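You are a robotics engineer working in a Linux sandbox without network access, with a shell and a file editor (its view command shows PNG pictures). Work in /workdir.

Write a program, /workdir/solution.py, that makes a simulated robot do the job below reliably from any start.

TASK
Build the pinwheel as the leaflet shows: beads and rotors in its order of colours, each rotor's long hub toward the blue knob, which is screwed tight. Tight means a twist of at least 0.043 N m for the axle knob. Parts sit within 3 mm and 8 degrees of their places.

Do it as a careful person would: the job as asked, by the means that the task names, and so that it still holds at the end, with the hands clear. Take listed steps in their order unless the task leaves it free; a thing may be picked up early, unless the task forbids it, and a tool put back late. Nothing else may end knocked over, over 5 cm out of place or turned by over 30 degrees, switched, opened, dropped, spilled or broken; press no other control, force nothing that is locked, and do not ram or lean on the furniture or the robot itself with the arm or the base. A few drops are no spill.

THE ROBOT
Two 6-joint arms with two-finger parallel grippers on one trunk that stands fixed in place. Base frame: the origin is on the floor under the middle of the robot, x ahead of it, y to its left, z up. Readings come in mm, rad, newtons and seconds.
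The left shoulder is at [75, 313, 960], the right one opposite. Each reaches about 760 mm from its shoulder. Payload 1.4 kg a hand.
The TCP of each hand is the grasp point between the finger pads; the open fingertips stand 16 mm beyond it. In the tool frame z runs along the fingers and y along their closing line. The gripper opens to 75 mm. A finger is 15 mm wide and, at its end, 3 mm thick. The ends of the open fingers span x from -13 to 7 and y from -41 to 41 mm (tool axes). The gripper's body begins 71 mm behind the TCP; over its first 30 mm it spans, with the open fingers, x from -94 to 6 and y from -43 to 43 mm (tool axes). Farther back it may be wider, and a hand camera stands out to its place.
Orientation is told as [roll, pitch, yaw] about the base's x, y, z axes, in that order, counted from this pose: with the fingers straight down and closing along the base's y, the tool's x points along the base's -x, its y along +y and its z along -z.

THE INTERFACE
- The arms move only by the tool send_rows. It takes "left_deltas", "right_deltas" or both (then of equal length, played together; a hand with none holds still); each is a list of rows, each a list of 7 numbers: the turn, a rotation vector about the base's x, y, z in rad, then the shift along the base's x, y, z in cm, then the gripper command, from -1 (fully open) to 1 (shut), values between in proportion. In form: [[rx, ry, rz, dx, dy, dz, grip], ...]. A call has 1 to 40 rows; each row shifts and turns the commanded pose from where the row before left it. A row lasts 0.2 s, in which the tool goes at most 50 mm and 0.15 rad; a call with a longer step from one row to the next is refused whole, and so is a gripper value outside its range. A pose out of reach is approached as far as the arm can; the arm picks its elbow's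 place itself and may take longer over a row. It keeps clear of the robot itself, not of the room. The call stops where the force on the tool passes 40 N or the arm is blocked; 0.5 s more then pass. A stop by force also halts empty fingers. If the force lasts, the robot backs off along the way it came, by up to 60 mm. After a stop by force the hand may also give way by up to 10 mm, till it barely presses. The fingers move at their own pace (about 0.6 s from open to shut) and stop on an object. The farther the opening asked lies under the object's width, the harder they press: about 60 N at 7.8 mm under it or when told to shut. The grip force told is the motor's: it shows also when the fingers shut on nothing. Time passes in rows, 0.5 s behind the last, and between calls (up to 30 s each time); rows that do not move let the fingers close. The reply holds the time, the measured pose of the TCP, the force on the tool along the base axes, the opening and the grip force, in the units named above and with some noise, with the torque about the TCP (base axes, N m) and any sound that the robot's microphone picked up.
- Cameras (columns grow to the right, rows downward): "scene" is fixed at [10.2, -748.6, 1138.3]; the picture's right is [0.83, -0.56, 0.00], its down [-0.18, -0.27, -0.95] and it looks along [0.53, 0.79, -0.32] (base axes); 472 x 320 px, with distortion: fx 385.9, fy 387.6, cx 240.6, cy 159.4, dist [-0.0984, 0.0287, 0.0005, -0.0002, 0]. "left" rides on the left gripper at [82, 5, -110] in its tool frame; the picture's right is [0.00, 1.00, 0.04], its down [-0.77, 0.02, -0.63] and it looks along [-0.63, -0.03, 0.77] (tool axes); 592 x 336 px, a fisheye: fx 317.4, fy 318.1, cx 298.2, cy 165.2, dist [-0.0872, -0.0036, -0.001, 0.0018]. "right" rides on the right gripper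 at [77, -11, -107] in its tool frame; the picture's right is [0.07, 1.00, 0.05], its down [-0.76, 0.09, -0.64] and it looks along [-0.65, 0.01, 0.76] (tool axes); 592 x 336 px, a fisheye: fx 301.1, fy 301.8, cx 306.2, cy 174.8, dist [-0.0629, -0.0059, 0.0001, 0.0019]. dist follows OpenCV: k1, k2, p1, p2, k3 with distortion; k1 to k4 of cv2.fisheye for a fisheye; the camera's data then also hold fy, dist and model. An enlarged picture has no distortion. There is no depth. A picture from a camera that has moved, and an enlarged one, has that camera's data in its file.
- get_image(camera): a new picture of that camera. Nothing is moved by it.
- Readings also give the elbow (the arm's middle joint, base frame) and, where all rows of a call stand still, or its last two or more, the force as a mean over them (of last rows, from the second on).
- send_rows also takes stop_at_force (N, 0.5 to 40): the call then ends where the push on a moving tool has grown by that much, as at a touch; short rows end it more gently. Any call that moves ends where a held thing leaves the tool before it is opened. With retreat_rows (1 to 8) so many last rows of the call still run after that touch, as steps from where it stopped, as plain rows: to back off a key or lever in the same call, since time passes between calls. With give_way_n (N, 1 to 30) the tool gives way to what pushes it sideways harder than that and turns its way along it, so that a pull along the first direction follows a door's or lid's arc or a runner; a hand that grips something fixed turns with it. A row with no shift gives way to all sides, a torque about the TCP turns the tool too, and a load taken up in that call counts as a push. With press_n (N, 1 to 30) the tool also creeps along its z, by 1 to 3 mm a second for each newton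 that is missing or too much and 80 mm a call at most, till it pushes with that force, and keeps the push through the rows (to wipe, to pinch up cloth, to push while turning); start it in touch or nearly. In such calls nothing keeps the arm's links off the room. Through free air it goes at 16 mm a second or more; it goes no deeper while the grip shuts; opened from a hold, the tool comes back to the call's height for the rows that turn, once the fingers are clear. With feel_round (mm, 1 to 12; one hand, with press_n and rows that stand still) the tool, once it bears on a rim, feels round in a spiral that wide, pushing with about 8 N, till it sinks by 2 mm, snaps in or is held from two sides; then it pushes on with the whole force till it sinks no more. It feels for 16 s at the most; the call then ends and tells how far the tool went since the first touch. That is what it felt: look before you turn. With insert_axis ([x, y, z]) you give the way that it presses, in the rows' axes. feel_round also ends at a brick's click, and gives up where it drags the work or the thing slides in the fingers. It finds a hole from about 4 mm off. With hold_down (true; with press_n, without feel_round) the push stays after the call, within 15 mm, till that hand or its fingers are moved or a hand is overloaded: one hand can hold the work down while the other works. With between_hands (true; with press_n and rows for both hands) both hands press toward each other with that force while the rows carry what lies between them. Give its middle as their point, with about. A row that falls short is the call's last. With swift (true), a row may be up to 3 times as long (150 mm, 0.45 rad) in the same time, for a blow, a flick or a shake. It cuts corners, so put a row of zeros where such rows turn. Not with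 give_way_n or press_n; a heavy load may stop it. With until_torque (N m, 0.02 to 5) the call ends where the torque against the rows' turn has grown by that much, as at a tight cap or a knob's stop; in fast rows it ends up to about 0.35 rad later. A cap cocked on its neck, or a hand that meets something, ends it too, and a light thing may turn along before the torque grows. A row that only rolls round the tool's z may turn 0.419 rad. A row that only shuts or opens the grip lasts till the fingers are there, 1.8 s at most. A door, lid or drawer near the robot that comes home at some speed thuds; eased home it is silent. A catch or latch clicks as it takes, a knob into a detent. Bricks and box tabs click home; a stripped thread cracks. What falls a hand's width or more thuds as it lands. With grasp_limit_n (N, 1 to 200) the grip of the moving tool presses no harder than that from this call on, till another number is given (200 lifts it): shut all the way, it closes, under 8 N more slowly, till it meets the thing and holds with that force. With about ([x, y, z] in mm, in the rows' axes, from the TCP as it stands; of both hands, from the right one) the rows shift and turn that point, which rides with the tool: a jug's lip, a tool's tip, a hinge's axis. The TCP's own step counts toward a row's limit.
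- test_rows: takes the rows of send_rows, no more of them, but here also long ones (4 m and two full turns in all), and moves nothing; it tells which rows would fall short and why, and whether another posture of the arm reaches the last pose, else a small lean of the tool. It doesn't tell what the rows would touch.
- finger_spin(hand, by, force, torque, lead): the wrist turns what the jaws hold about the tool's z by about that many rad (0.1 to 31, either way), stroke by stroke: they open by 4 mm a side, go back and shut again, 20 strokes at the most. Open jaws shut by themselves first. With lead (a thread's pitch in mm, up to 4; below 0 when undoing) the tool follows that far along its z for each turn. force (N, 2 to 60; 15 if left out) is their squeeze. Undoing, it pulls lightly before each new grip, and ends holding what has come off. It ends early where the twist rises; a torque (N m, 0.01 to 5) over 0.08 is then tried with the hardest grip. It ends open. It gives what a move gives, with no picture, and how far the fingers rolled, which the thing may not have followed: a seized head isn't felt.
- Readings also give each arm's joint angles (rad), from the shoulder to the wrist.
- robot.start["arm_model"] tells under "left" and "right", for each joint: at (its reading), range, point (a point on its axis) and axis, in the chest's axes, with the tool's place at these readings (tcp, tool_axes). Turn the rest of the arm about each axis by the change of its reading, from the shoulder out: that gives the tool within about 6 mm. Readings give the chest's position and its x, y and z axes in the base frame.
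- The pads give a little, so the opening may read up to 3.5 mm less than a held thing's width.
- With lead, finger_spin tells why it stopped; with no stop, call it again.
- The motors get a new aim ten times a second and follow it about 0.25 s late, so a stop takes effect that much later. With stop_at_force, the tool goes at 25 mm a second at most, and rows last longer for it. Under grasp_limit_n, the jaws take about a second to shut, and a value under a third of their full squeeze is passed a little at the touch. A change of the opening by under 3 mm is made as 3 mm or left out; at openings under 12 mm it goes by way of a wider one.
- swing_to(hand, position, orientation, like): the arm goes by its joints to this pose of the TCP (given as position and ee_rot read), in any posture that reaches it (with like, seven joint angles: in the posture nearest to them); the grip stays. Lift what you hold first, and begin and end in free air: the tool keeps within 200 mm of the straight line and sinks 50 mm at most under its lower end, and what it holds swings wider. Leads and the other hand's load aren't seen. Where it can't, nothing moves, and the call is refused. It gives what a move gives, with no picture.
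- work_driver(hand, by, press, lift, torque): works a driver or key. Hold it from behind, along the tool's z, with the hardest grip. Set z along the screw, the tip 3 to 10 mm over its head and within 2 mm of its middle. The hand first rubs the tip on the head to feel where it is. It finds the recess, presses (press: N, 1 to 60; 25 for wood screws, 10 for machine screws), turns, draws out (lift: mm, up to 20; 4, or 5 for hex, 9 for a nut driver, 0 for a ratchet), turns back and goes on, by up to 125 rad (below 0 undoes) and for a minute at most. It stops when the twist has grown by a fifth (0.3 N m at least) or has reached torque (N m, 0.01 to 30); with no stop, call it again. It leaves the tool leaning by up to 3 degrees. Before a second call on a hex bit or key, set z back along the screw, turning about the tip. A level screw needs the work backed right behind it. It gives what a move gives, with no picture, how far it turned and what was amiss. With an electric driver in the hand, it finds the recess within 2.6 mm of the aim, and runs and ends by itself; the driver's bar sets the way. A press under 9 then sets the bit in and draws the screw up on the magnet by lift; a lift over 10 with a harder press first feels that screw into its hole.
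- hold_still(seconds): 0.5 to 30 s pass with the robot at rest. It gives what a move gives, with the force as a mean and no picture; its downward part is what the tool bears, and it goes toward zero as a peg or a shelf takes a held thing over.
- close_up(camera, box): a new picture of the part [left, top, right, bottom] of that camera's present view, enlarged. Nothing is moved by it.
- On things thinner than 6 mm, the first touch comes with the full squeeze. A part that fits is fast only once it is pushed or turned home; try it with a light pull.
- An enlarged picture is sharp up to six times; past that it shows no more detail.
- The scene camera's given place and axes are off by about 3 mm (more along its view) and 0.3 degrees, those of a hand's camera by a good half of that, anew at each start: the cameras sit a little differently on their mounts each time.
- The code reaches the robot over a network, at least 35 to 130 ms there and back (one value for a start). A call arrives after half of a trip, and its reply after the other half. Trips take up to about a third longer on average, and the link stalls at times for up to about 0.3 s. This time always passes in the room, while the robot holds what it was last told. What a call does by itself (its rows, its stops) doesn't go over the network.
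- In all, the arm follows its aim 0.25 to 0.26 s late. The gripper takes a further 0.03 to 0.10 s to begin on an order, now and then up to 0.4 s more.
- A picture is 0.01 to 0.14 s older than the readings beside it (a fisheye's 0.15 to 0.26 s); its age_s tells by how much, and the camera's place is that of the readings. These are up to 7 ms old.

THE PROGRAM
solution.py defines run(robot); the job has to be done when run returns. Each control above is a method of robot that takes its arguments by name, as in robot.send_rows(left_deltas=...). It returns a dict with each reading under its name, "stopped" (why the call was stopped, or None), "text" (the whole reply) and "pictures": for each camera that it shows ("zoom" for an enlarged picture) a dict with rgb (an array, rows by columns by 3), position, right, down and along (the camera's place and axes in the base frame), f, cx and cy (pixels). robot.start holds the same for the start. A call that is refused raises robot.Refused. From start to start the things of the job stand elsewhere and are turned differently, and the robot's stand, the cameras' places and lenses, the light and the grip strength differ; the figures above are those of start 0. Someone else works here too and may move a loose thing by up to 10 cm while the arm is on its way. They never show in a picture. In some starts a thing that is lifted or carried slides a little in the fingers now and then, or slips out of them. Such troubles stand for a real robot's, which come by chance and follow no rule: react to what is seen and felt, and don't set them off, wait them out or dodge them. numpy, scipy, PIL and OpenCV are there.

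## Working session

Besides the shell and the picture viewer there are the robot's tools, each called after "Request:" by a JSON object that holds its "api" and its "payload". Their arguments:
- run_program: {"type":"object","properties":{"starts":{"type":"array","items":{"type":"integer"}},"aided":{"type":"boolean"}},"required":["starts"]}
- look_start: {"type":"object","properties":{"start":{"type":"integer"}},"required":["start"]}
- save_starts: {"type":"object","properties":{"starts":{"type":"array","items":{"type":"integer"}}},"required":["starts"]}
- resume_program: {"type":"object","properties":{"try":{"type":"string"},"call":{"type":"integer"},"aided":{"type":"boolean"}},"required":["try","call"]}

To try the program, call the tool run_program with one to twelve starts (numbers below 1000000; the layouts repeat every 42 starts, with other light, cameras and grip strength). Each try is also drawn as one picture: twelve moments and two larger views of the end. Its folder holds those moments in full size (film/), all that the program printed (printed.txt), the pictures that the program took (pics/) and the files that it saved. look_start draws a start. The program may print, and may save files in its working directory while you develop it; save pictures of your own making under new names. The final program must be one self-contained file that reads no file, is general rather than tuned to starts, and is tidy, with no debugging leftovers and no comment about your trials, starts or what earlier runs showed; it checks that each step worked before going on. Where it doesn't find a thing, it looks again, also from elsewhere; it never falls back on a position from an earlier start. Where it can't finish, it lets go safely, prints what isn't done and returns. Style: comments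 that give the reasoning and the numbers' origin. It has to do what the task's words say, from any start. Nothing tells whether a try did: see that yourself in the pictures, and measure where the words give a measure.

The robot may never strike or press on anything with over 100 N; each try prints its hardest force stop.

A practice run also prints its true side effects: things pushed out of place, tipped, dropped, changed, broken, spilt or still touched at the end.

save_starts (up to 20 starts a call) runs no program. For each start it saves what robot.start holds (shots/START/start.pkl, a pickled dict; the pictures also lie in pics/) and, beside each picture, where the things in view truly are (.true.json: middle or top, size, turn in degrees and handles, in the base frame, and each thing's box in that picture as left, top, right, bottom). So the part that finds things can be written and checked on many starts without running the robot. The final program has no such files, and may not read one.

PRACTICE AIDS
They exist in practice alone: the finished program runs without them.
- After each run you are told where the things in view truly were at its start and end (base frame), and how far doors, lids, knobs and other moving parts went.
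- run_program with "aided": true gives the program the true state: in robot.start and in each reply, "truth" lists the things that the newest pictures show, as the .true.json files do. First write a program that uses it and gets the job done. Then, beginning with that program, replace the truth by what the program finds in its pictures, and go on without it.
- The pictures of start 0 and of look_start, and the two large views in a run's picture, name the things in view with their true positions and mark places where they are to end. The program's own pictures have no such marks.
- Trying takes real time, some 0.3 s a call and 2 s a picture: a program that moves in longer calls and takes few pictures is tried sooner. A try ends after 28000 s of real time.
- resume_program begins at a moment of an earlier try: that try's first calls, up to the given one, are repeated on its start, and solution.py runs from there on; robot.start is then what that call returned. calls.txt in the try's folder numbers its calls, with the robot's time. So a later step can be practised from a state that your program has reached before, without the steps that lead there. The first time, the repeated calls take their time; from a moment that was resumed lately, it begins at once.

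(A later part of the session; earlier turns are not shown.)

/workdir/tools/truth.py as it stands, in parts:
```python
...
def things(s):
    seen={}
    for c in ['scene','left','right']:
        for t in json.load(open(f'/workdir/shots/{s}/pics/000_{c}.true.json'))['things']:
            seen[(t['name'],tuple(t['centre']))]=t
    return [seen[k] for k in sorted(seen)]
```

```bash
cd /workdir && cat src/c_fit.py; cat tools/kin.py tools/cal1.py tools/cal2.py tools/dbg.py tools/truth.py tools/mont.py
```

```text
# ---------------------------------------------------------------- fitting outlines to pictures
#
# An outline is a list of edges. An edge is (pieces, seen, cue): pieces are short runs of five
# points each, seen tells which of them face the camera, and cue is the way that the colour is
# expected to change from the outside to the inside (None: any way). Seen from the camera,
# edges run anticlockwise round their inside.

ALONG = np.linspace(0.1, 0.9, 5)


def line(a, b, n, seen=True, cue=None):
    t = ((np.arange(n)[:, None] + ALONG) / n)[..., None]
    return np.asarray(a) * (1 - t) + np.asarray(b) * t, np.broadcast_to(seen, n), cue


def colour_axes(rgb):
    """Brightness, red over green and green over blue, as logarithms: shade and colour cast
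    then only add a constant, and drop out of differences."""
    c = np.log(rgb + 12.0)
    return np.stack([c.mean(-1), c[..., 0] - c[..., 1], c[..., 1] - c[..., 2]], -1)


class Probe:
    """What one view shows across each piece of an outline, and how the pieces move in it
    when the parameters change (in units of their spread)."""

    def __init__(self, view, outline, x, spread, most):
        def pixels(at):
            edges = outline(at, view)
            return view.project(np.concatenate([e[0] for e in edges])), edges

        u, edges = pixels(x)
        cue = np.concatenate([np.tile(np.zeros(3) if e[2] is None else e[2], (len(e[0]), 1)) for e in edges])
        run = u[:, -1] - u[:, 0]
        keep = np.concatenate([e[1] for e in edges]) & view.inside(u, 3).all(1) & (np.hypot(*run.T) > 0.5)
        self.edge = np.concatenate([np.full(len(e[0]), i) for i, e in enumerate(edges)])[keep]
        u, cue = u[keep], cue[keep]
        self.u, self.normal = u, unit(run[keep]) @ np.array([[0.0, -1.0], [1.0, 0.0]])
        self.slope = np.zeros((len(u), len(x)))
        for i in np.flatnonzero(spread):
            moved = pixels(x + 0.01 * spread * np.eye(len(x))[i])[0][keep]
            self.slope[:, i] = ((moved - u)[:, 2] * self.normal).sum(1) / 0.01
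        self.reach = most
        self.strength = np.zeros((len(u), 2 * most + 1))
        self.sharp = self.strength
        if not len(u):
            return
        across = np.arange(-most, most + 1)[:, None]
        rgb = view.sample(u[:, :, None] + across * self.normal[:, None, None]).mean(1)
        change = ndimage.gaussian_filter1d(colour_axes(rgb), 1.0, axis=1, order=1) * [1, 1.5, 1.5]
        size = np.linalg.norm(change, axis=2)
        agree = np.einsum("nwc,nc->nw", change, cue) / (size * np.linalg.norm(cue, axis=1)[:, None] + 1e-9)
        size = size * np.where(cue.any(1)[:, None], np.clip(4 * agree, 0, 1), 1)
        # Saturating, so that one glaring edge of something else can't outvote many faint true ones.
        self.strength = size / (size + 0.04)
        self.sharp = np.linalg.norm(ndimage.gaussian_filter1d(rgb, 1.0, axis=1, order=1), axis=2)

    def nearest(self, width):
        """For each piece: how far off the best edge near it is (pixels), and its strength."""
        s, n = self.sharp, np.arange(len(self.u))
        offset = np.arange(1 - self.reach, self.reach)
        peak = (s[:, 1:-1] >= s[:, :-2]) & (s[:, 1:-1] > s[:, 2:])
        merit = peak * self.strength[:, 1:-1] * np.exp(-0.5 * (offset / width) ** 2)
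        k = merit.argmax(1)
        a, b, c = s[n, k], s[n, k + 1], s[n, k + 2]
        fine = np.clip(0.5 * (c - a) / np.maximum(2 * b - a - c, 1e-6), -0.5, 0.5)
        return offset[k] + fine, (peak * self.strength[:, 1:-1])[n, k]


def search(probes, offset):
    """The change of parameters that lays most pieces on edges: random trials, narrowed round
    the best ones while the edges' blur is taken back."""
    strength = np.concatenate([p.strength for p in probes])
    slope = np.concatenate([p.slope for p in probes])
    reach, rows = probes[0].reach, np.arange(len(slope))
    random = np.random.default_rng(0)
    # Directions of the parameters, ranked by how many pixels they move the outline.
    _, gain, ways = np.linalg.svd(np.vstack([slope / np.sqrt(len(slope)), 1e-6 * np.eye(slope.shape[1])]),
                                  full_matrices=False)
    best = np.zeros((1, slope.shape[1]))
    blur = max(gain[0] / 4, 1.0)
    step = np.ones(len(gain))
    for blur in np.r_[np.geomspace(blur, 1.0, 6), 1.0]:
        shape = -np.abs(np.arange(-int(2 * blur), int(2 * blur) + 1)) / (4 * blur)
        soft = ndimage.grey_dilation(strength, structure=shape[None], mode="constant")
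        trials = best[random.integers(len(best), size=2500)] + (random.normal(size=(2500, len(gain))) * step) @ ways
        trials = np.vstack([best, trials])
        at = np.clip(np.rint(trials @ slope.T).astype(int) + reach, 0, 2 * reach)
        score = soft[rows, at].mean(1) - 0.004 * ((trials + offset) ** 2).sum(1)
        best = trials[np.argsort(-score)[:40]]
        step = np.minimum(0.5, 0.6 * blur / gain)
    return best[0]


class Fit:
    """Fits outline(x, view) to the views, from x = 0 with the given spread per parameter.
    Gives x, its remaining spread, and the share of the pieces that lie on an edge."""

    def __init__(self, outline, spread, views, start=None):
        spread = np.asarray(spread, float)
        d = np.zeros(len(spread)) if start is None else start / np.where(spread > 0, spread, 1)

        def probe(most):
            return [Probe(v, outline, d * spread, spread, most) for v in views]

        self.x, self.spread, self.share, self.shares, self.score = d * spread, spread, 0.0, [0.0] * len(views), 0.0
        self.probes = probe(2)
        slope = np.concatenate([p.slope for p in self.probes])
        if len(slope) < 6:
            return
        if start is None:
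            most = int(np.clip(3 * np.linalg.norm(slope, axis=1).max(), 8, 200))
            for _ in range(2):
                d = d + search(probe(most), d)
        for width in (2.5, 1.5, 1.2):
            self.probes = probe(8)
            slope = np.concatenate([p.slope for p in self.probes])
            off, strength = (np.concatenate(a) for a in zip(*[p.nearest(width) for p in self.probes]))
            step = np.zeros(len(d))
            for scale in (2 * width, width, 0.6 * width, 0.5 * width):
                weight = 8 * strength / (1 + ((off - slope @ step) / scale) ** 2) ** 2
                normal = slope.T @ (slope * weight[:, None]) + np.eye(len(d))
                step = np.linalg.solve(normal, slope.T @ (weight * off) - d)
            d = d + step
        on_edge = (np.abs(off - slope @ step) < 1.2) & (strength > 0.2)
        self.x, self.spread = d * spread, spread * np.sqrt(np.diag(np.linalg.inv(normal)))
        self.on_edge = np.split(on_edge, np.cumsum([len(p.u) for p in self.probes])[:-1])
        self.share, self.score = on_edge.sum() / max(len(on_edge), 1), (on_edge * strength).sum() / max(len(on_edge), 1)
        self.shares = [hit.sum() / max(len(hit), 1) for hit in self.on_edge]
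import numpy as np
from scipy.spatial.transform import Rotation as Rot
R0=np.diag([-1.,1,-1])
def rv(v): return Rot.from_rotvec(v).as_matrix()
def lg(R): return Rot.from_matrix(R).as_rotvec()
def rpy(e): return Rot.from_euler('xyz',e).as_matrix()@R0
class Kin:
    def __init__(s,st,h):
        m=st['arm_model'][h]; k=[0,1,3,4,5,6]
        C=np.array(st['chest axes']).T; c=np.array(st['chest position'])
        s.at=np.array(m['at'])[k]; s.rng=np.array(m['range'])[k]
        s.pt=np.array(m['point'])[k]@C.T+c; s.ax=np.array(m['axis'])[k]@C.T
        s.ax/=np.linalg.norm(s.ax,axis=1)[:,None]
        s.p=C@np.array(m['tcp'])+c; s.R=Rot.from_matrix(C@np.array(m['tool_axes']).T).as_matrix()
    def fk(s,q,full=False):
        R=np.eye(3);t=np.zeros(3);P=[];A=[]
        for i in range(6):
            P.append(R@s.pt[i]+t);A.append(R@s.ax[i])
            Ri=rv(s.ax[i]*(q[i]-s.at[i])); t=R@(s.pt[i]-Ri@s.pt[i])+t; R=R@Ri
        p=R@s.p+t
        if full: return p,R@s.R,np.array(P),np.array(A)
        return p,R@s.R
    def ik(s,p,R,q):
        q=np.array(q,float)
        for i in range(60):
            pp,RR,P,A=s.fk(q,True)
            e=np.r_[(p-pp)/200,lg(R@RR.T)]
            if np.abs(e).max()<1e-7: break
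            J=np.vstack([np.cross(A,pp-P).T/200,A.T])
            d=np.linalg.solve(J.T@J+1e-5*np.eye(6),J.T@e)
            q+=d*min(1,0.3/np.abs(d).max())
        return q,np.abs(e).max()
import sys,pickle,time; sys.path.insert(0,'/workdir/tools')
for f in 'a_geom b_view c_fit'.split(): exec(open(f'/workdir/src/{f}.py').read())
from dbg import draw; from mont import mont
def foot_outline(pose,w,h):
    def out(x,view):
        P=pose.nudged(x); eye=P.inv()(view.pose.p); E=[]; hh=h+x[6]; a=6.6+x[7]
        for k in range(4):
            R=rot(Z*k*np.pi/2); Q=P@Pose(R); e=R.T@eye
            E.append(line(Q([w,-w,0]),Q([w,w,0]),12,True,None if e[0]>w else [-.3,1,0]))
            E.append(line(Q([w,w,-hh]),Q([w,w,0]),3,e[0]>w or e[1]>w))
            E.append(line(Q([w,-w,-hh]),Q([w,w,-hh]),4,e[0]>w+30,[0,1,0]))
            E.append(line(Q([a,-a,0]),Q([a,a,0]),2,e[0]>0,[-1,0,0]))
        return E
    return out
for s in sys.argv[1:]:
    st,L=pickle.load(open(f'/workdir/runs/005_start{s}/log.pkl','rb'))
    t=[t for t in st['truth'] if t['name']=='pinwheel foot'][0]
    F=Pose(rot(Z*t['yaw']*DEG),[*t['centre'][:2],t['foot_top_z'][1]]); w=t['size'][0]/2
    ims=[];D=[]; t0=time.time()
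    for n,k,r in L:
        if n=='send_rows': last=r; lastk=k
        if n!='close_up' or (k['camera']=='scene' and D): continue
        v=View(r['pictures']['zoom'])
        c=colour_axes(cv2.GaussianBlur(v.image,(0,0),3)); ref=np.percentile(c[...,1],15)
        m=((c[...,1]-ref>0.17)).astype(np.uint8); m=cv2.morphologyEx(m,cv2.MORPH_CLOSE,np.ones((9,9)))
        dt=cv2.distanceTransform(np.pad(ndimage.binary_fill_holes(m).astype(np.uint8),1),cv2.DIST_L2,3)
        u=np.array(np.nonzero(dt>0.9*dt.max())).mean(1)[::-1]
        Rr=turn_onto(F([0,0,-12])-v.pose.p,v.rays(u)); P0=Pose(Rr@F.R,v.pose.p+Rr@(F.p-v.pose.p))
        if k['camera']=='scene': P0=F
        f=Fit(foot_outline(P0,w,27),[5,5,5,.04,.04,.04,0,0],[v]); P1=P0.nudged(f.x)
        f=Fit(foot_outline(P1,w,27),[2,2,2,.02,.02,.02,1,.4],[v]); P=P1.nudged(f.x)
        ims.append((f.share,draw(v,f)))
        D.append(dict(cam=k['camera'],told=(v.told.R,v.told.p),seen=((v.told.inv()@P).R,(v.told.inv()@P).p),share=f.share,x=f.x,sp=f.spread,f=v.f[0],read=None if not D else {a:b for a,b in last.items() if a not in('truth','text')},rows=None if not D else lastk))
    print(s,time.time()-t0,np.sort([d['share'] for d in D]).round(2)[::4],np.median([d['x'][6:] for d in D],0),np.median([d['sp'] for d in D],0).round(4))
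    pickle.dump(({a:b for a,b in st.items()},D),open(f'/workdir/v/cal{s}.pkl','wb'))
    ims.sort(key=lambda a:a[0]); mont([a[1] for a in ims[:2]+ims[5:30:12]],f'/workdir/v/c{s}.png',5,0.7)
import sys,pickle,time; sys.path.insert(0,'/workdir/tools')
for f in 'a_geom b_view'.split(): exec(open(f'/workdir/src/{f}.py').read())
import kin; kin.rv=rot
from kin import Kin,rpy
np.set_printoptions(precision=2,suppress=True,linewidth=200)
def grav(k,q):
    p,R,P,A=k.fk(q,True)
    ms=[(1,1.47,(P[1]+P[2])/2),(2,0.98,(P[2]+P[3])/2),(3,0.47,(P[3]+3*P[4])/4),(4,0.40,P[5]),(5,0.6,p+R@[-44,0,-85])]
    return np.array([sum(np.cross(c-P[j],[0,0,-9.81*m])@A[j]/1000 for l,m,c in ms if l>=j) for j in range(6)])
def load(s,h):
    st,D=pickle.load(open(f'/workdir/v/cal{s}.pkl','rb'))
    t=[t for t in st['truth'] if t['name']=='pinwheel foot'][0]
    F=Pose(rot(Z*t['yaw']*DEG),[*t['centre'][:2],t['foot_top_z'][1]])
    k=Kin(st,h); M=Pose(k.R,k.p).inv()@View(st['pictures'][h]).told
    O=[];prev=k.at
    for d in D:
        if d['cam']!=h: continue
        T=Pose(*d['told'])@M.inv(); qr=np.array(d['read'][h+'_joint angles'])[[0,1,3,4,5,6]]
        q,e=k.ik(T.p,T.R,qr)
        if d['share']>0.8: O.append(dict(q=q,qr=qr,g=grav(k,q),seen=Pose(*d['seen']),dq=q-prev,read=d['read']))
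        prev=q
    return st,k,M,F,O,D
if __name__=='__main__':
  for s in sys.argv[1:]:
    for h in('left','right'):
        st,k,M,F,O,D=load(s,h)
        print('==',s,h,len(O),'ik-vs-read mrad',np.std([o['q']-o['qr'] for o in O],0)*1000)
        for name,use in [('off',list(range(17))),('off+grav',list(range(23))),('+backlash',list(range(29))),('+signg',list(range(35)))]:
            def res(y,raw=False):
                x=np.zeros(35);x[use]=y; out=[]
                Fx=F.nudged([x[0],x[1],x[2],0,0,x[3]/1e3]); Mx=M.nudged(np.r_[x[5:8],x[8:11]/1e3])
                for o in O:
                    p,R=k.fk(o['q']+(x[11:17]+x[17:23]*o['g']+x[23:29]*np.tanh(o['dq']/0.01)+x[29:35]*np.tanh(o['g']/0.1))/1e3); T=Pose(R,p)
                    Tt=Fx@Pose(o['seen'].R,o['seen'].p*(1+x[4]/100)).inv()@Mx.inv()
                    d=T.step_to(Tt); out.append(np.r_[d[:3],d[3:]*200])
                if raw: return np.array(out),x
                return np.r_[np.ravel(out),x[:3]/1,x[3]/8,x[5:8]/3,x[8:11]/30,x[11:]/100]
            r=least_squares(res,np.zeros(len(use)),loss='soft_l1',max_nfev=25); e,x=res(r.x,True)
            print(name,'rms mm',e[:,:3].std(0),'deg',e[:,3:].std(0)/200/DEG)
            if name in('off+grav','+signg'): print('   foot',x[:5],'mount',x[5:11],'\n   off',x[11:17],'comp',x[17:23],'\n   back',x[23:29],'signg',x[29:])
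import cv2, numpy as np
def draw(view,fit=None,i=0,txt='',gain=None):
    im=view.rgb.astype(np.float32); g=gain or min(2.5,230/np.percentile(im,98))
    im=np.clip(im*max(g,1),0,255).astype(np.uint8).copy()
    if fit is not None:
        p=fit.probes[i]; on=fit.on_edge[i] if hasattr(fit,'on_edge') else np.zeros(len(p.u),bool)
        for u,o in zip(p.u,on):
            cv2.polylines(im,[np.rint(u[1:4]*16).astype(np.int32)],False,(0,255,255) if o else (255,0,255),1,cv2.LINE_AA,4)
        txt+=' %.2f'%fit.shares[i]
    cv2.putText(im,txt,(4,20),0,0.7,(255,255,255),4); cv2.putText(im,txt,(4,20),0,0.7,(200,0,0),2)
    return im
import json
def things(s):
    seen={}
    for c in ['scene','left','right']:
        for t in json.load(open(f'/workdir/shots/{s}/pics/000_{c}.true.json'))['things']:
            seen[(t['name'],tuple(t['centre']))]=t
    return [seen[k] for k in sorted(seen)]
import sys
from PIL import Image, ImageDraw
def mont(files,out,cols=3,scale=1.0,label=True):
    ims=[Image.open(f).convert('RGB') if isinstance(f,str) else Image.fromarray(f) for f in files]
    ims=[i.resize((int(i.width*scale),int(i.height*scale)),Image.LANCZOS) for i in ims]
    w=max(i.width for i in ims);h=max(i.height for i in ims)
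    rows=(len(ims)+cols-1)//cols
    M=Image.new('RGB',(w*min(cols,len(ims)),h*rows))
    for k,i in enumerate(ims):
        if label and isinstance(files[k],str):
            ImageDraw.Draw(i).text((2,2),files[k].split('/')[-1],fill=(255,0,255))
        M.paste(i,((k%cols)*w,(k//cols)*h))
    M.save(out)
if __name__=='__main__':
    mont(sys.argv[4:],sys.argv[1],int(sys.argv[2]),float(sys.argv[3]))
```

```bash
cd /workdir && cat solution.py; ls runs runs/008* start0/pics; python3 -c "
import sys; sys.path.insert(0,'tools')
from truth import things
for t in things(0): print(t)
"; cat tools/cal5.py | head -60
```

```text
import numpy as np
from scipy.spatial.transform import Rotation as Rot
R0=np.diag([-1.,1,-1])
def rv(v): return Rot.from_rotvec(v).as_matrix()
def lg(R): return Rot.from_matrix(R).as_rotvec()
def rpy(e): return Rot.from_euler('xyz',e).as_matrix()@R0
class Kin:
    def __init__(s,st,h):
        m=st['arm_model'][h]; k=[0,1,3,4,5,6]
        C=np.array(st['chest axes']).T; c=np.array(st['chest position'])
        s.at=np.array(m['at'])[k]; s.rng=np.array(m['range'])[k]
        s.pt=np.array(m['point'])[k]@C.T+c; s.ax=np.array(m['axis'])[k]@C.T
        s.ax/=np.linalg.norm(s.ax,axis=1)[:,None]
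        s.p=C@np.array(m['tcp'])+c; s.R=Rot.from_matrix(C@np.array(m['tool_axes']).T).as_matrix()
    def fk(s,q,full=False):
        R=np.eye(3);t=np.zeros(3);P=[];A=[]
        for i in range(6):
            P.append(R@s.pt[i]+t);A.append(R@s.ax[i])
            Ri=rv(s.ax[i]*(q[i]-s.at[i])); t=R@(s.pt[i]-Ri@s.pt[i])+t; R=R@Ri
        p=R@s.p+t
        if full: return p,R@s.R,np.array(P),np.array(A)
        return p,R@s.R
    def ik(s,p,R,q):
        q=np.array(q,float)
        for i in range(60):
            pp,RR,P,A=s.fk(q,True)
            e=np.r_[(p-pp)/200,lg(R@RR.T)]
            if np.abs(e).max()<1e-7: break
            J=np.vstack([np.cross(A,pp-P).T/200,A.T])
            d=np.linalg.solve(J.T@J+1e-5*np.eye(6),J.T@e)
            q+=d*min(1,0.3/np.abs(d).max())
        return q,np.abs(e).max()
import numpy as np
def proj(pic,P,pos=None,R=None):
    if R is None: R=np.array([pic['right'],pic['down'],pic['along']]).T
    if pos is None: pos=np.array(pic['position'])
    c=(np.atleast_2d(P)-pos)@R
    m=pic.get('model'); 
    if m=='fisheye':
        r=np.hypot(c[:,0],c[:,1])+1e-12; th=np.arctan2(r,c[:,2]); k=pic['dist']
        td=th*(1+k[0]*th**2+k[1]*th**4+k[2]*th**6+k[3]*th**8); x=c[:,0]/r*td;y=c[:,1]/r*td
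    else:
        x=c[:,0]/c[:,2];y=c[:,1]/c[:,2]
        if m=='radial':
            k=pic['dist'];r2=x*x+y*y;g=1+k[0]*r2+k[1]*r2**2+k[4]*r2**3
            x,y=x*g+2*k[2]*x*y+k[3]*(r2+2*x*x),y*g+k[2]*(r2+2*y*y)+2*k[3]*x*y
    return np.c_[pic['f']*x+pic['cx'],pic.get('fy',pic['f'])*y+pic['cy']]
import pickle,time
def run(robot):
    st=robot.start
    K={h:Kin(st,h) for h in('left','right')}
    Q={h:K[h].at.copy() for h in K}; LOG=[]
    def go(qs,tag,n=None):
        n=n or max(int(np.ceil(np.abs(qs[h]-Q[h]).max()/0.05)) for h in K)
        kw={}
        for h in K:
            P=[K[h].fk(Q[h]+(qs[h]-Q[h])*t) for t in np.linspace(0,1,n+1)]
            kw[h+'_deltas']=[[*lg(b[1]@a[1].T),*((b[0]-a[0])/10),-1] for a,b in zip(P,P[1:])]; Q[h]=qs[h].copy()
        r=robot.send_rows(**kw); LOG.append((tag,dict(Q),{a:b for a,b in r.items() if a!='text'}))
    go({'left':np.radians([10,30,85,35,90,0.]),'right':np.radians([-10,20,110,-25,70,60.])},-1)
    for j in range(5):
        d=np.eye(6)[j]*(0.001 if j<3 else 0.0025)
        for sg in [1]*20+[-1]*22+[1]*14: go({h:Q[h]+sg*d for h in K},j,1)
    pickle.dump((st['arm_model'],st['chest axes'],st['chest position'],LOG),open('log.pkl','wb'))
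runs:
002_start1
003_start1
004_start1
005_start0
005_start5
005_start6
006_start13
007_start6
008_start0

runs/008_start0:
calls.txt
film
film.png
log.pkl
pics
printed.txt
solution.py

start0/pics:
000_left.json
000_left.png
000_right.json
000_right.png
000_scene.json
000_scene.png
{'name': 'axle block', 'centre': [531.0, 223.0, 763.0], 'size': [25.0, 29.0, 129.0], 'yaw': -85.0, 'tilt': 91, 'foot_top_z': [748.0, 779.0], 'box': [461, 177, 475, 203]}
{'name': 'axle knob', 'centre': [570.0, -360.0, 757.0], 'size': [25.0, 25.0, 14.0], 'yaw': -179.0, 'tilt': 0, 'foot_top_z': [750.0, 763.0], 'box': [156, 182, 170, 197]}
{'name': 'axle spacer', 'centre': [415.0, 263.0, 754.0], 'size': [16.0, 16.0, 9.0], 'yaw': 145.0, 'tilt': 0, 'foot_top_z': [749.0, 758.0], 'box': [496, 150, 505, 158]}
{'name': 'axle spacer', 'centre': [489.0, 265.0, 754.0], 'size': [16.0, 16.0, 9.0], 'yaw': 93.0, 'tilt': 0, 'foot_top_z': [749.0, 758.0], 'box': [482, 179, 489, 189]}
{'name': 'large bead', 'centre': [535.0, 425.0, 759.0], 'size': [33.0, 33.0, 29.0], 'yaw': -146.0, 'tilt': 0, 'foot_top_z': [745.0, 774.0], 'box': [519, 196, 533, 215]}
{'name': 'large bead', 'centre': [543.0, 331.0, 764.0], 'size': [33.0, 33.0, 29.0], 'yaw': 100.0, 'tilt': 0, 'foot_top_z': [749.0, 778.0], 'box': [490, 199, 506, 218]}
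{'name': 'large bead', 'centre': [682.0, 378.0, 759.0], 'size': [33.0, 33.0, 29.0], 'yaw': 26.0, 'tilt': 0, 'foot_top_z': [745.0, 774.0]}
{'name': 'pinwheel foot', 'centre': [577.0, -6.0, 760.0], 'size': [107.0, 107.0, 31.0], 'yaw': -73.0, 'tilt': 0, 'foot_top_z': [745.0, 776.0], 'box': [310, 180, 377, 238]}
{'name': 'pinwheel rotor', 'centre': [414.0, -187.0, 763.0], 'size': [77.0, 71.0, 25.0], 'yaw': 144.0, 'tilt': 0, 'foot_top_z': [750.0, 775.0], 'box': [217, 104, 267, 145]}
{'name': 'pinwheel rotor', 'centre': [450.0, -319.0, 763.0], 'size': [106.0, 98.0, 25.0], 'yaw': 27.0, 'tilt': 0, 'foot_top_z': [750.0, 775.0], 'box': [142, 113, 197, 164]}
{'name': 'pinwheel rotor', 'centre': [562.0, -191.0, 763.0], 'size': [135.0, 125.0, 25.0], 'yaw': 127.0, 'tilt': 0, 'foot_top_z': [750.0, 775.0], 'box': [243, 176, 278, 221]}
{'name': 'rotor tray', 'centre': [518.0, -262.0, 752.0], 'size': [306.0, 306.0, 16.0], 'yaw': -84.0, 'tilt': 0, 'foot_top_z': [744.0, 760.0], 'box': [107, 85, 296, 233]}
{'name': 'square stick', 'centre': [519.0, 154.0, 761.0], 'size': [12.0, 12.0, 186.0], 'yaw': 106.0, 'tilt': 90, 'foot_top_z': [756.0, 767.0], 'box': [433, 152, 444, 177]}
exec(open('/workdir/tools/cal2.py').read().split("if __name__")[0])
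exec(open('/workdir/tools/cal1.py').read().split("for s in sys.argv")[0])
h='left'; st,k,M,F,O,D=load('6',h); O=O[:-2]; B=Pose(p=k.pt[0]); comp=np.array([0,.55,1.1,4.5,14,0]); 
def true(x,q,g,dq=0):
    p,R=k.fk(q+(np.r_[0,x[12:17]]+comp*g-np.array([2.6,1,0,.7,1.3,1])*np.tanh(dq/0.006))/1e3)
    return B.nudged(np.r_[x[:3],x[3:6]/1e3])@B.inv()@Pose(R,p)
def seen(x,S): return F@Pose(S.R,S.p*(1+x[17]/100)).inv()@M.nudged(np.r_[x[6:9],x[9:12]/1e3]).inv()
def res(x): return np.r_[np.ravel([true(x,o['q'],o['g'],o['dq']).step_to(seen(x,o['seen']))*[1,1,1,200,200,200] for o in O]),x[6:9]/4,x[9:12]/10]
x=least_squares(res,np.zeros(18),loss='soft_l1',f_scale=.5,x_scale='jac').x; print(x)
st,L=pickle.load(open('/workdir/runs/007_start6/log.pkl','rb')); i=0
for n,kw,r in L:
    if n=='send_rows': last=r
    if n!='close_up' or kw['camera']!=h: continue
    v=View(r['pictures']['zoom']); T=v.told@M.inv(); q,_=k.ik(T.p,T.R,np.array(last[h+'_joint angles'])[[0,1,3,4,5,6]])
    Tm=true(x,q,grav(k,q)); v.pose=Tm@M.nudged(np.r_[x[6:9],x[9:12]/1e3])
    f=Fit(foot_outline(F,53,24.8),[6,6,4,.01,.01,.01,0,0],[v]); S=v.pose.inv()@F.nudged(f.x); Ts=seen(x,S); d=Tm.step_to(Ts); i+=1
    if i==27: p0=(Ts.p,T.p,np.array(last[h+'_position']))
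    if i<27 or i>71: print(last['time_s'],round(f.share,2),(q/DEG).round(),T.p.round(),d[:3].round(1),(d[3:]/DEG).round(1))
    else: print('true',Ts.p-p0[0],'pic',(T.p-p0[1]).round(1),'read',np.array(last[h+'_position'])-p0[2])
```

View /workdir/start0/pics/000_scene.png

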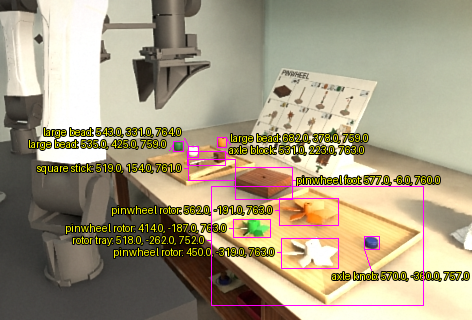

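```bash
cd /workdir && ls runs/002_start1/pics runs/003_start1/pics runs/004_start1/pics | head -100; ls v; cat shots/0/pics/000_scene.true.json | head -80
```

```text
runs/002_start1/pics:
000_left.json
000_left.png
000_right.json
000_right.png
000_scene.json
000_scene.png

runs/003_start1/pics:
000_left.json
000_left.png
000_right.json
000_right.png
000_scene.json
000_scene.png
001_zoom.json
001_zoom.png
002_zoom.json
002_zoom.png
003_zoom.json
003_zoom.png
004_zoom.json
004_zoom.png
005_zoom.json
005_zoom.png
006_zoom.json
006_zoom.png
007_zoom.json
007_zoom.png
008_zoom.json
008_zoom.png
009_zoom.json
009_zoom.png
010_zoom.json
010_zoom.png
011_zoom.json
011_zoom.png
012_zoom.json
012_zoom.png
013_zoom.json
013_zoom.png
014_zoom.json
014_zoom.png
015_zoom.json
015_zoom.png

runs/004_start1/pics:
000_left.json
000_left.png
000_right.json
000_right.png
000_scene.json
000_scene.png
083_left.json
083_left.png
a.png
b.png
c.png
c0.png
c5.png
c6.png
cal0.pkl
cal5.pkl
cal6.pkl
{"time_s": 0.0, "things": [{"name": "pinwheel foot", "centre": [577.0, -6.0, 760.0], "size": [107.0, 107.0, 31.0], "yaw": -73.0, "tilt": 0, "foot_top_z": [745.0, 776.0], "box": [235, 167, 292, 199]}, {"name": "square stick", "centre": [519.0, 154.0, 761.0], "size": [12.0, 12.0, 186.0], "yaw": 106.0, "tilt": 90, "foot_top_z": [756.0, 767.0], "box": [188, 159, 235, 180]}, {"name": "axle block", "centre": [531.0, 223.0, 763.0], "size": [25.0, 29.0, 129.0], "yaw": -85.0, "tilt": 91, "foot_top_z": [748.0, 779.0], "box": [187, 151, 225, 165]}, {"name": "pinwheel rotor", "centre": [562.0, -191.0, 763.0], "size": [135.0, 125.0, 25.0], "yaw": 127.0, "tilt": 0, "foot_top_z": [750.0, 775.0], "box": [279, 198, 338, 225]}, {"name": "large bead", "centre": [682.0, 378.0, 759.0], "size": [33.0, 33.0, 29.0], "yaw":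 26.0, "tilt": 0, "foot_top_z": [745.0, 774.0], "box": [217, 137, 226, 147]}, {"name": "pinwheel rotor", "centre": [450.0, -319.0, 763.0], "size": [106.0, 98.0, 25.0], "yaw": 27.0, "tilt": 0, "foot_top_z": [750.0, 775.0], "box": [281, 238, 338, 268]}, {"name": "large bead", "centre": [543.0, 331.0, 764.0], "size": [33.0, 33.0, 29.0], "yaw": 100.0, "tilt": 0, "foot_top_z": [749.0, 778.0], "box": [188, 146, 198, 157]}, {"name": "pinwheel rotor", "centre": [414.0, -187.0, 763.0], "size": [77.0, 71.0, 25.0], "yaw": 144.0, "tilt": 0, "foot_top_z": [750.0, 775.0], "box": [233, 219, 270, 237]}, {"name": "large bead", "centre": [535.0, 425.0, 759.0], "size": [33.0, 33.0, 29.0], "yaw": -146.0, "tilt": 0, "foot_top_z": [745.0, 774.0], "box": [173, 141, 183, 151]}, {"name": "axle spacer", "centre": [489.0, 265.0, 754.0], "size": [16.0, 16.0, 9.0], "yaw": 93.0, "tilt": 0, "foot_top_z": [749.0, 758.0]}, {"name": "axle spacer", "centre": [415.0, 263.0, 754.0], "size": [16.0, 16.0, 9.0], "yaw": 145.0, "tilt": 0, "foot_top_z": [749.0, 758.0]}, {"name": "axle knob", "centre": [570.0, -360.0, 757.0], "size": [25.0, 25.0, 14.0], "yaw": -179.0, "tilt": 0, "foot_top_z": [750.0, 763.0], "box": [364, 236, 379, 249]}, {"name": "rotor tray", "centre": [518.0, -262.0, 752.0], "size": [306.0, 306.0, 16.0], "yaw": -84.0, "tilt": 0, "foot_top_z": [744.0, 760.0], "box": [211, 186, 423, 305]}]}
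```

```bash
cd /workdir && python3 tools/mont.py v/a.png 4 0.8 runs/003_start1/pics/0{01,02,03,04,05,06,07,08,09,10,11,12,13,14,15}_zoom.png; python3 -c "
from PIL import Image; print(Image.open('/workdir/v/a.png').size)"
```

```text
(1892, 1892)
```

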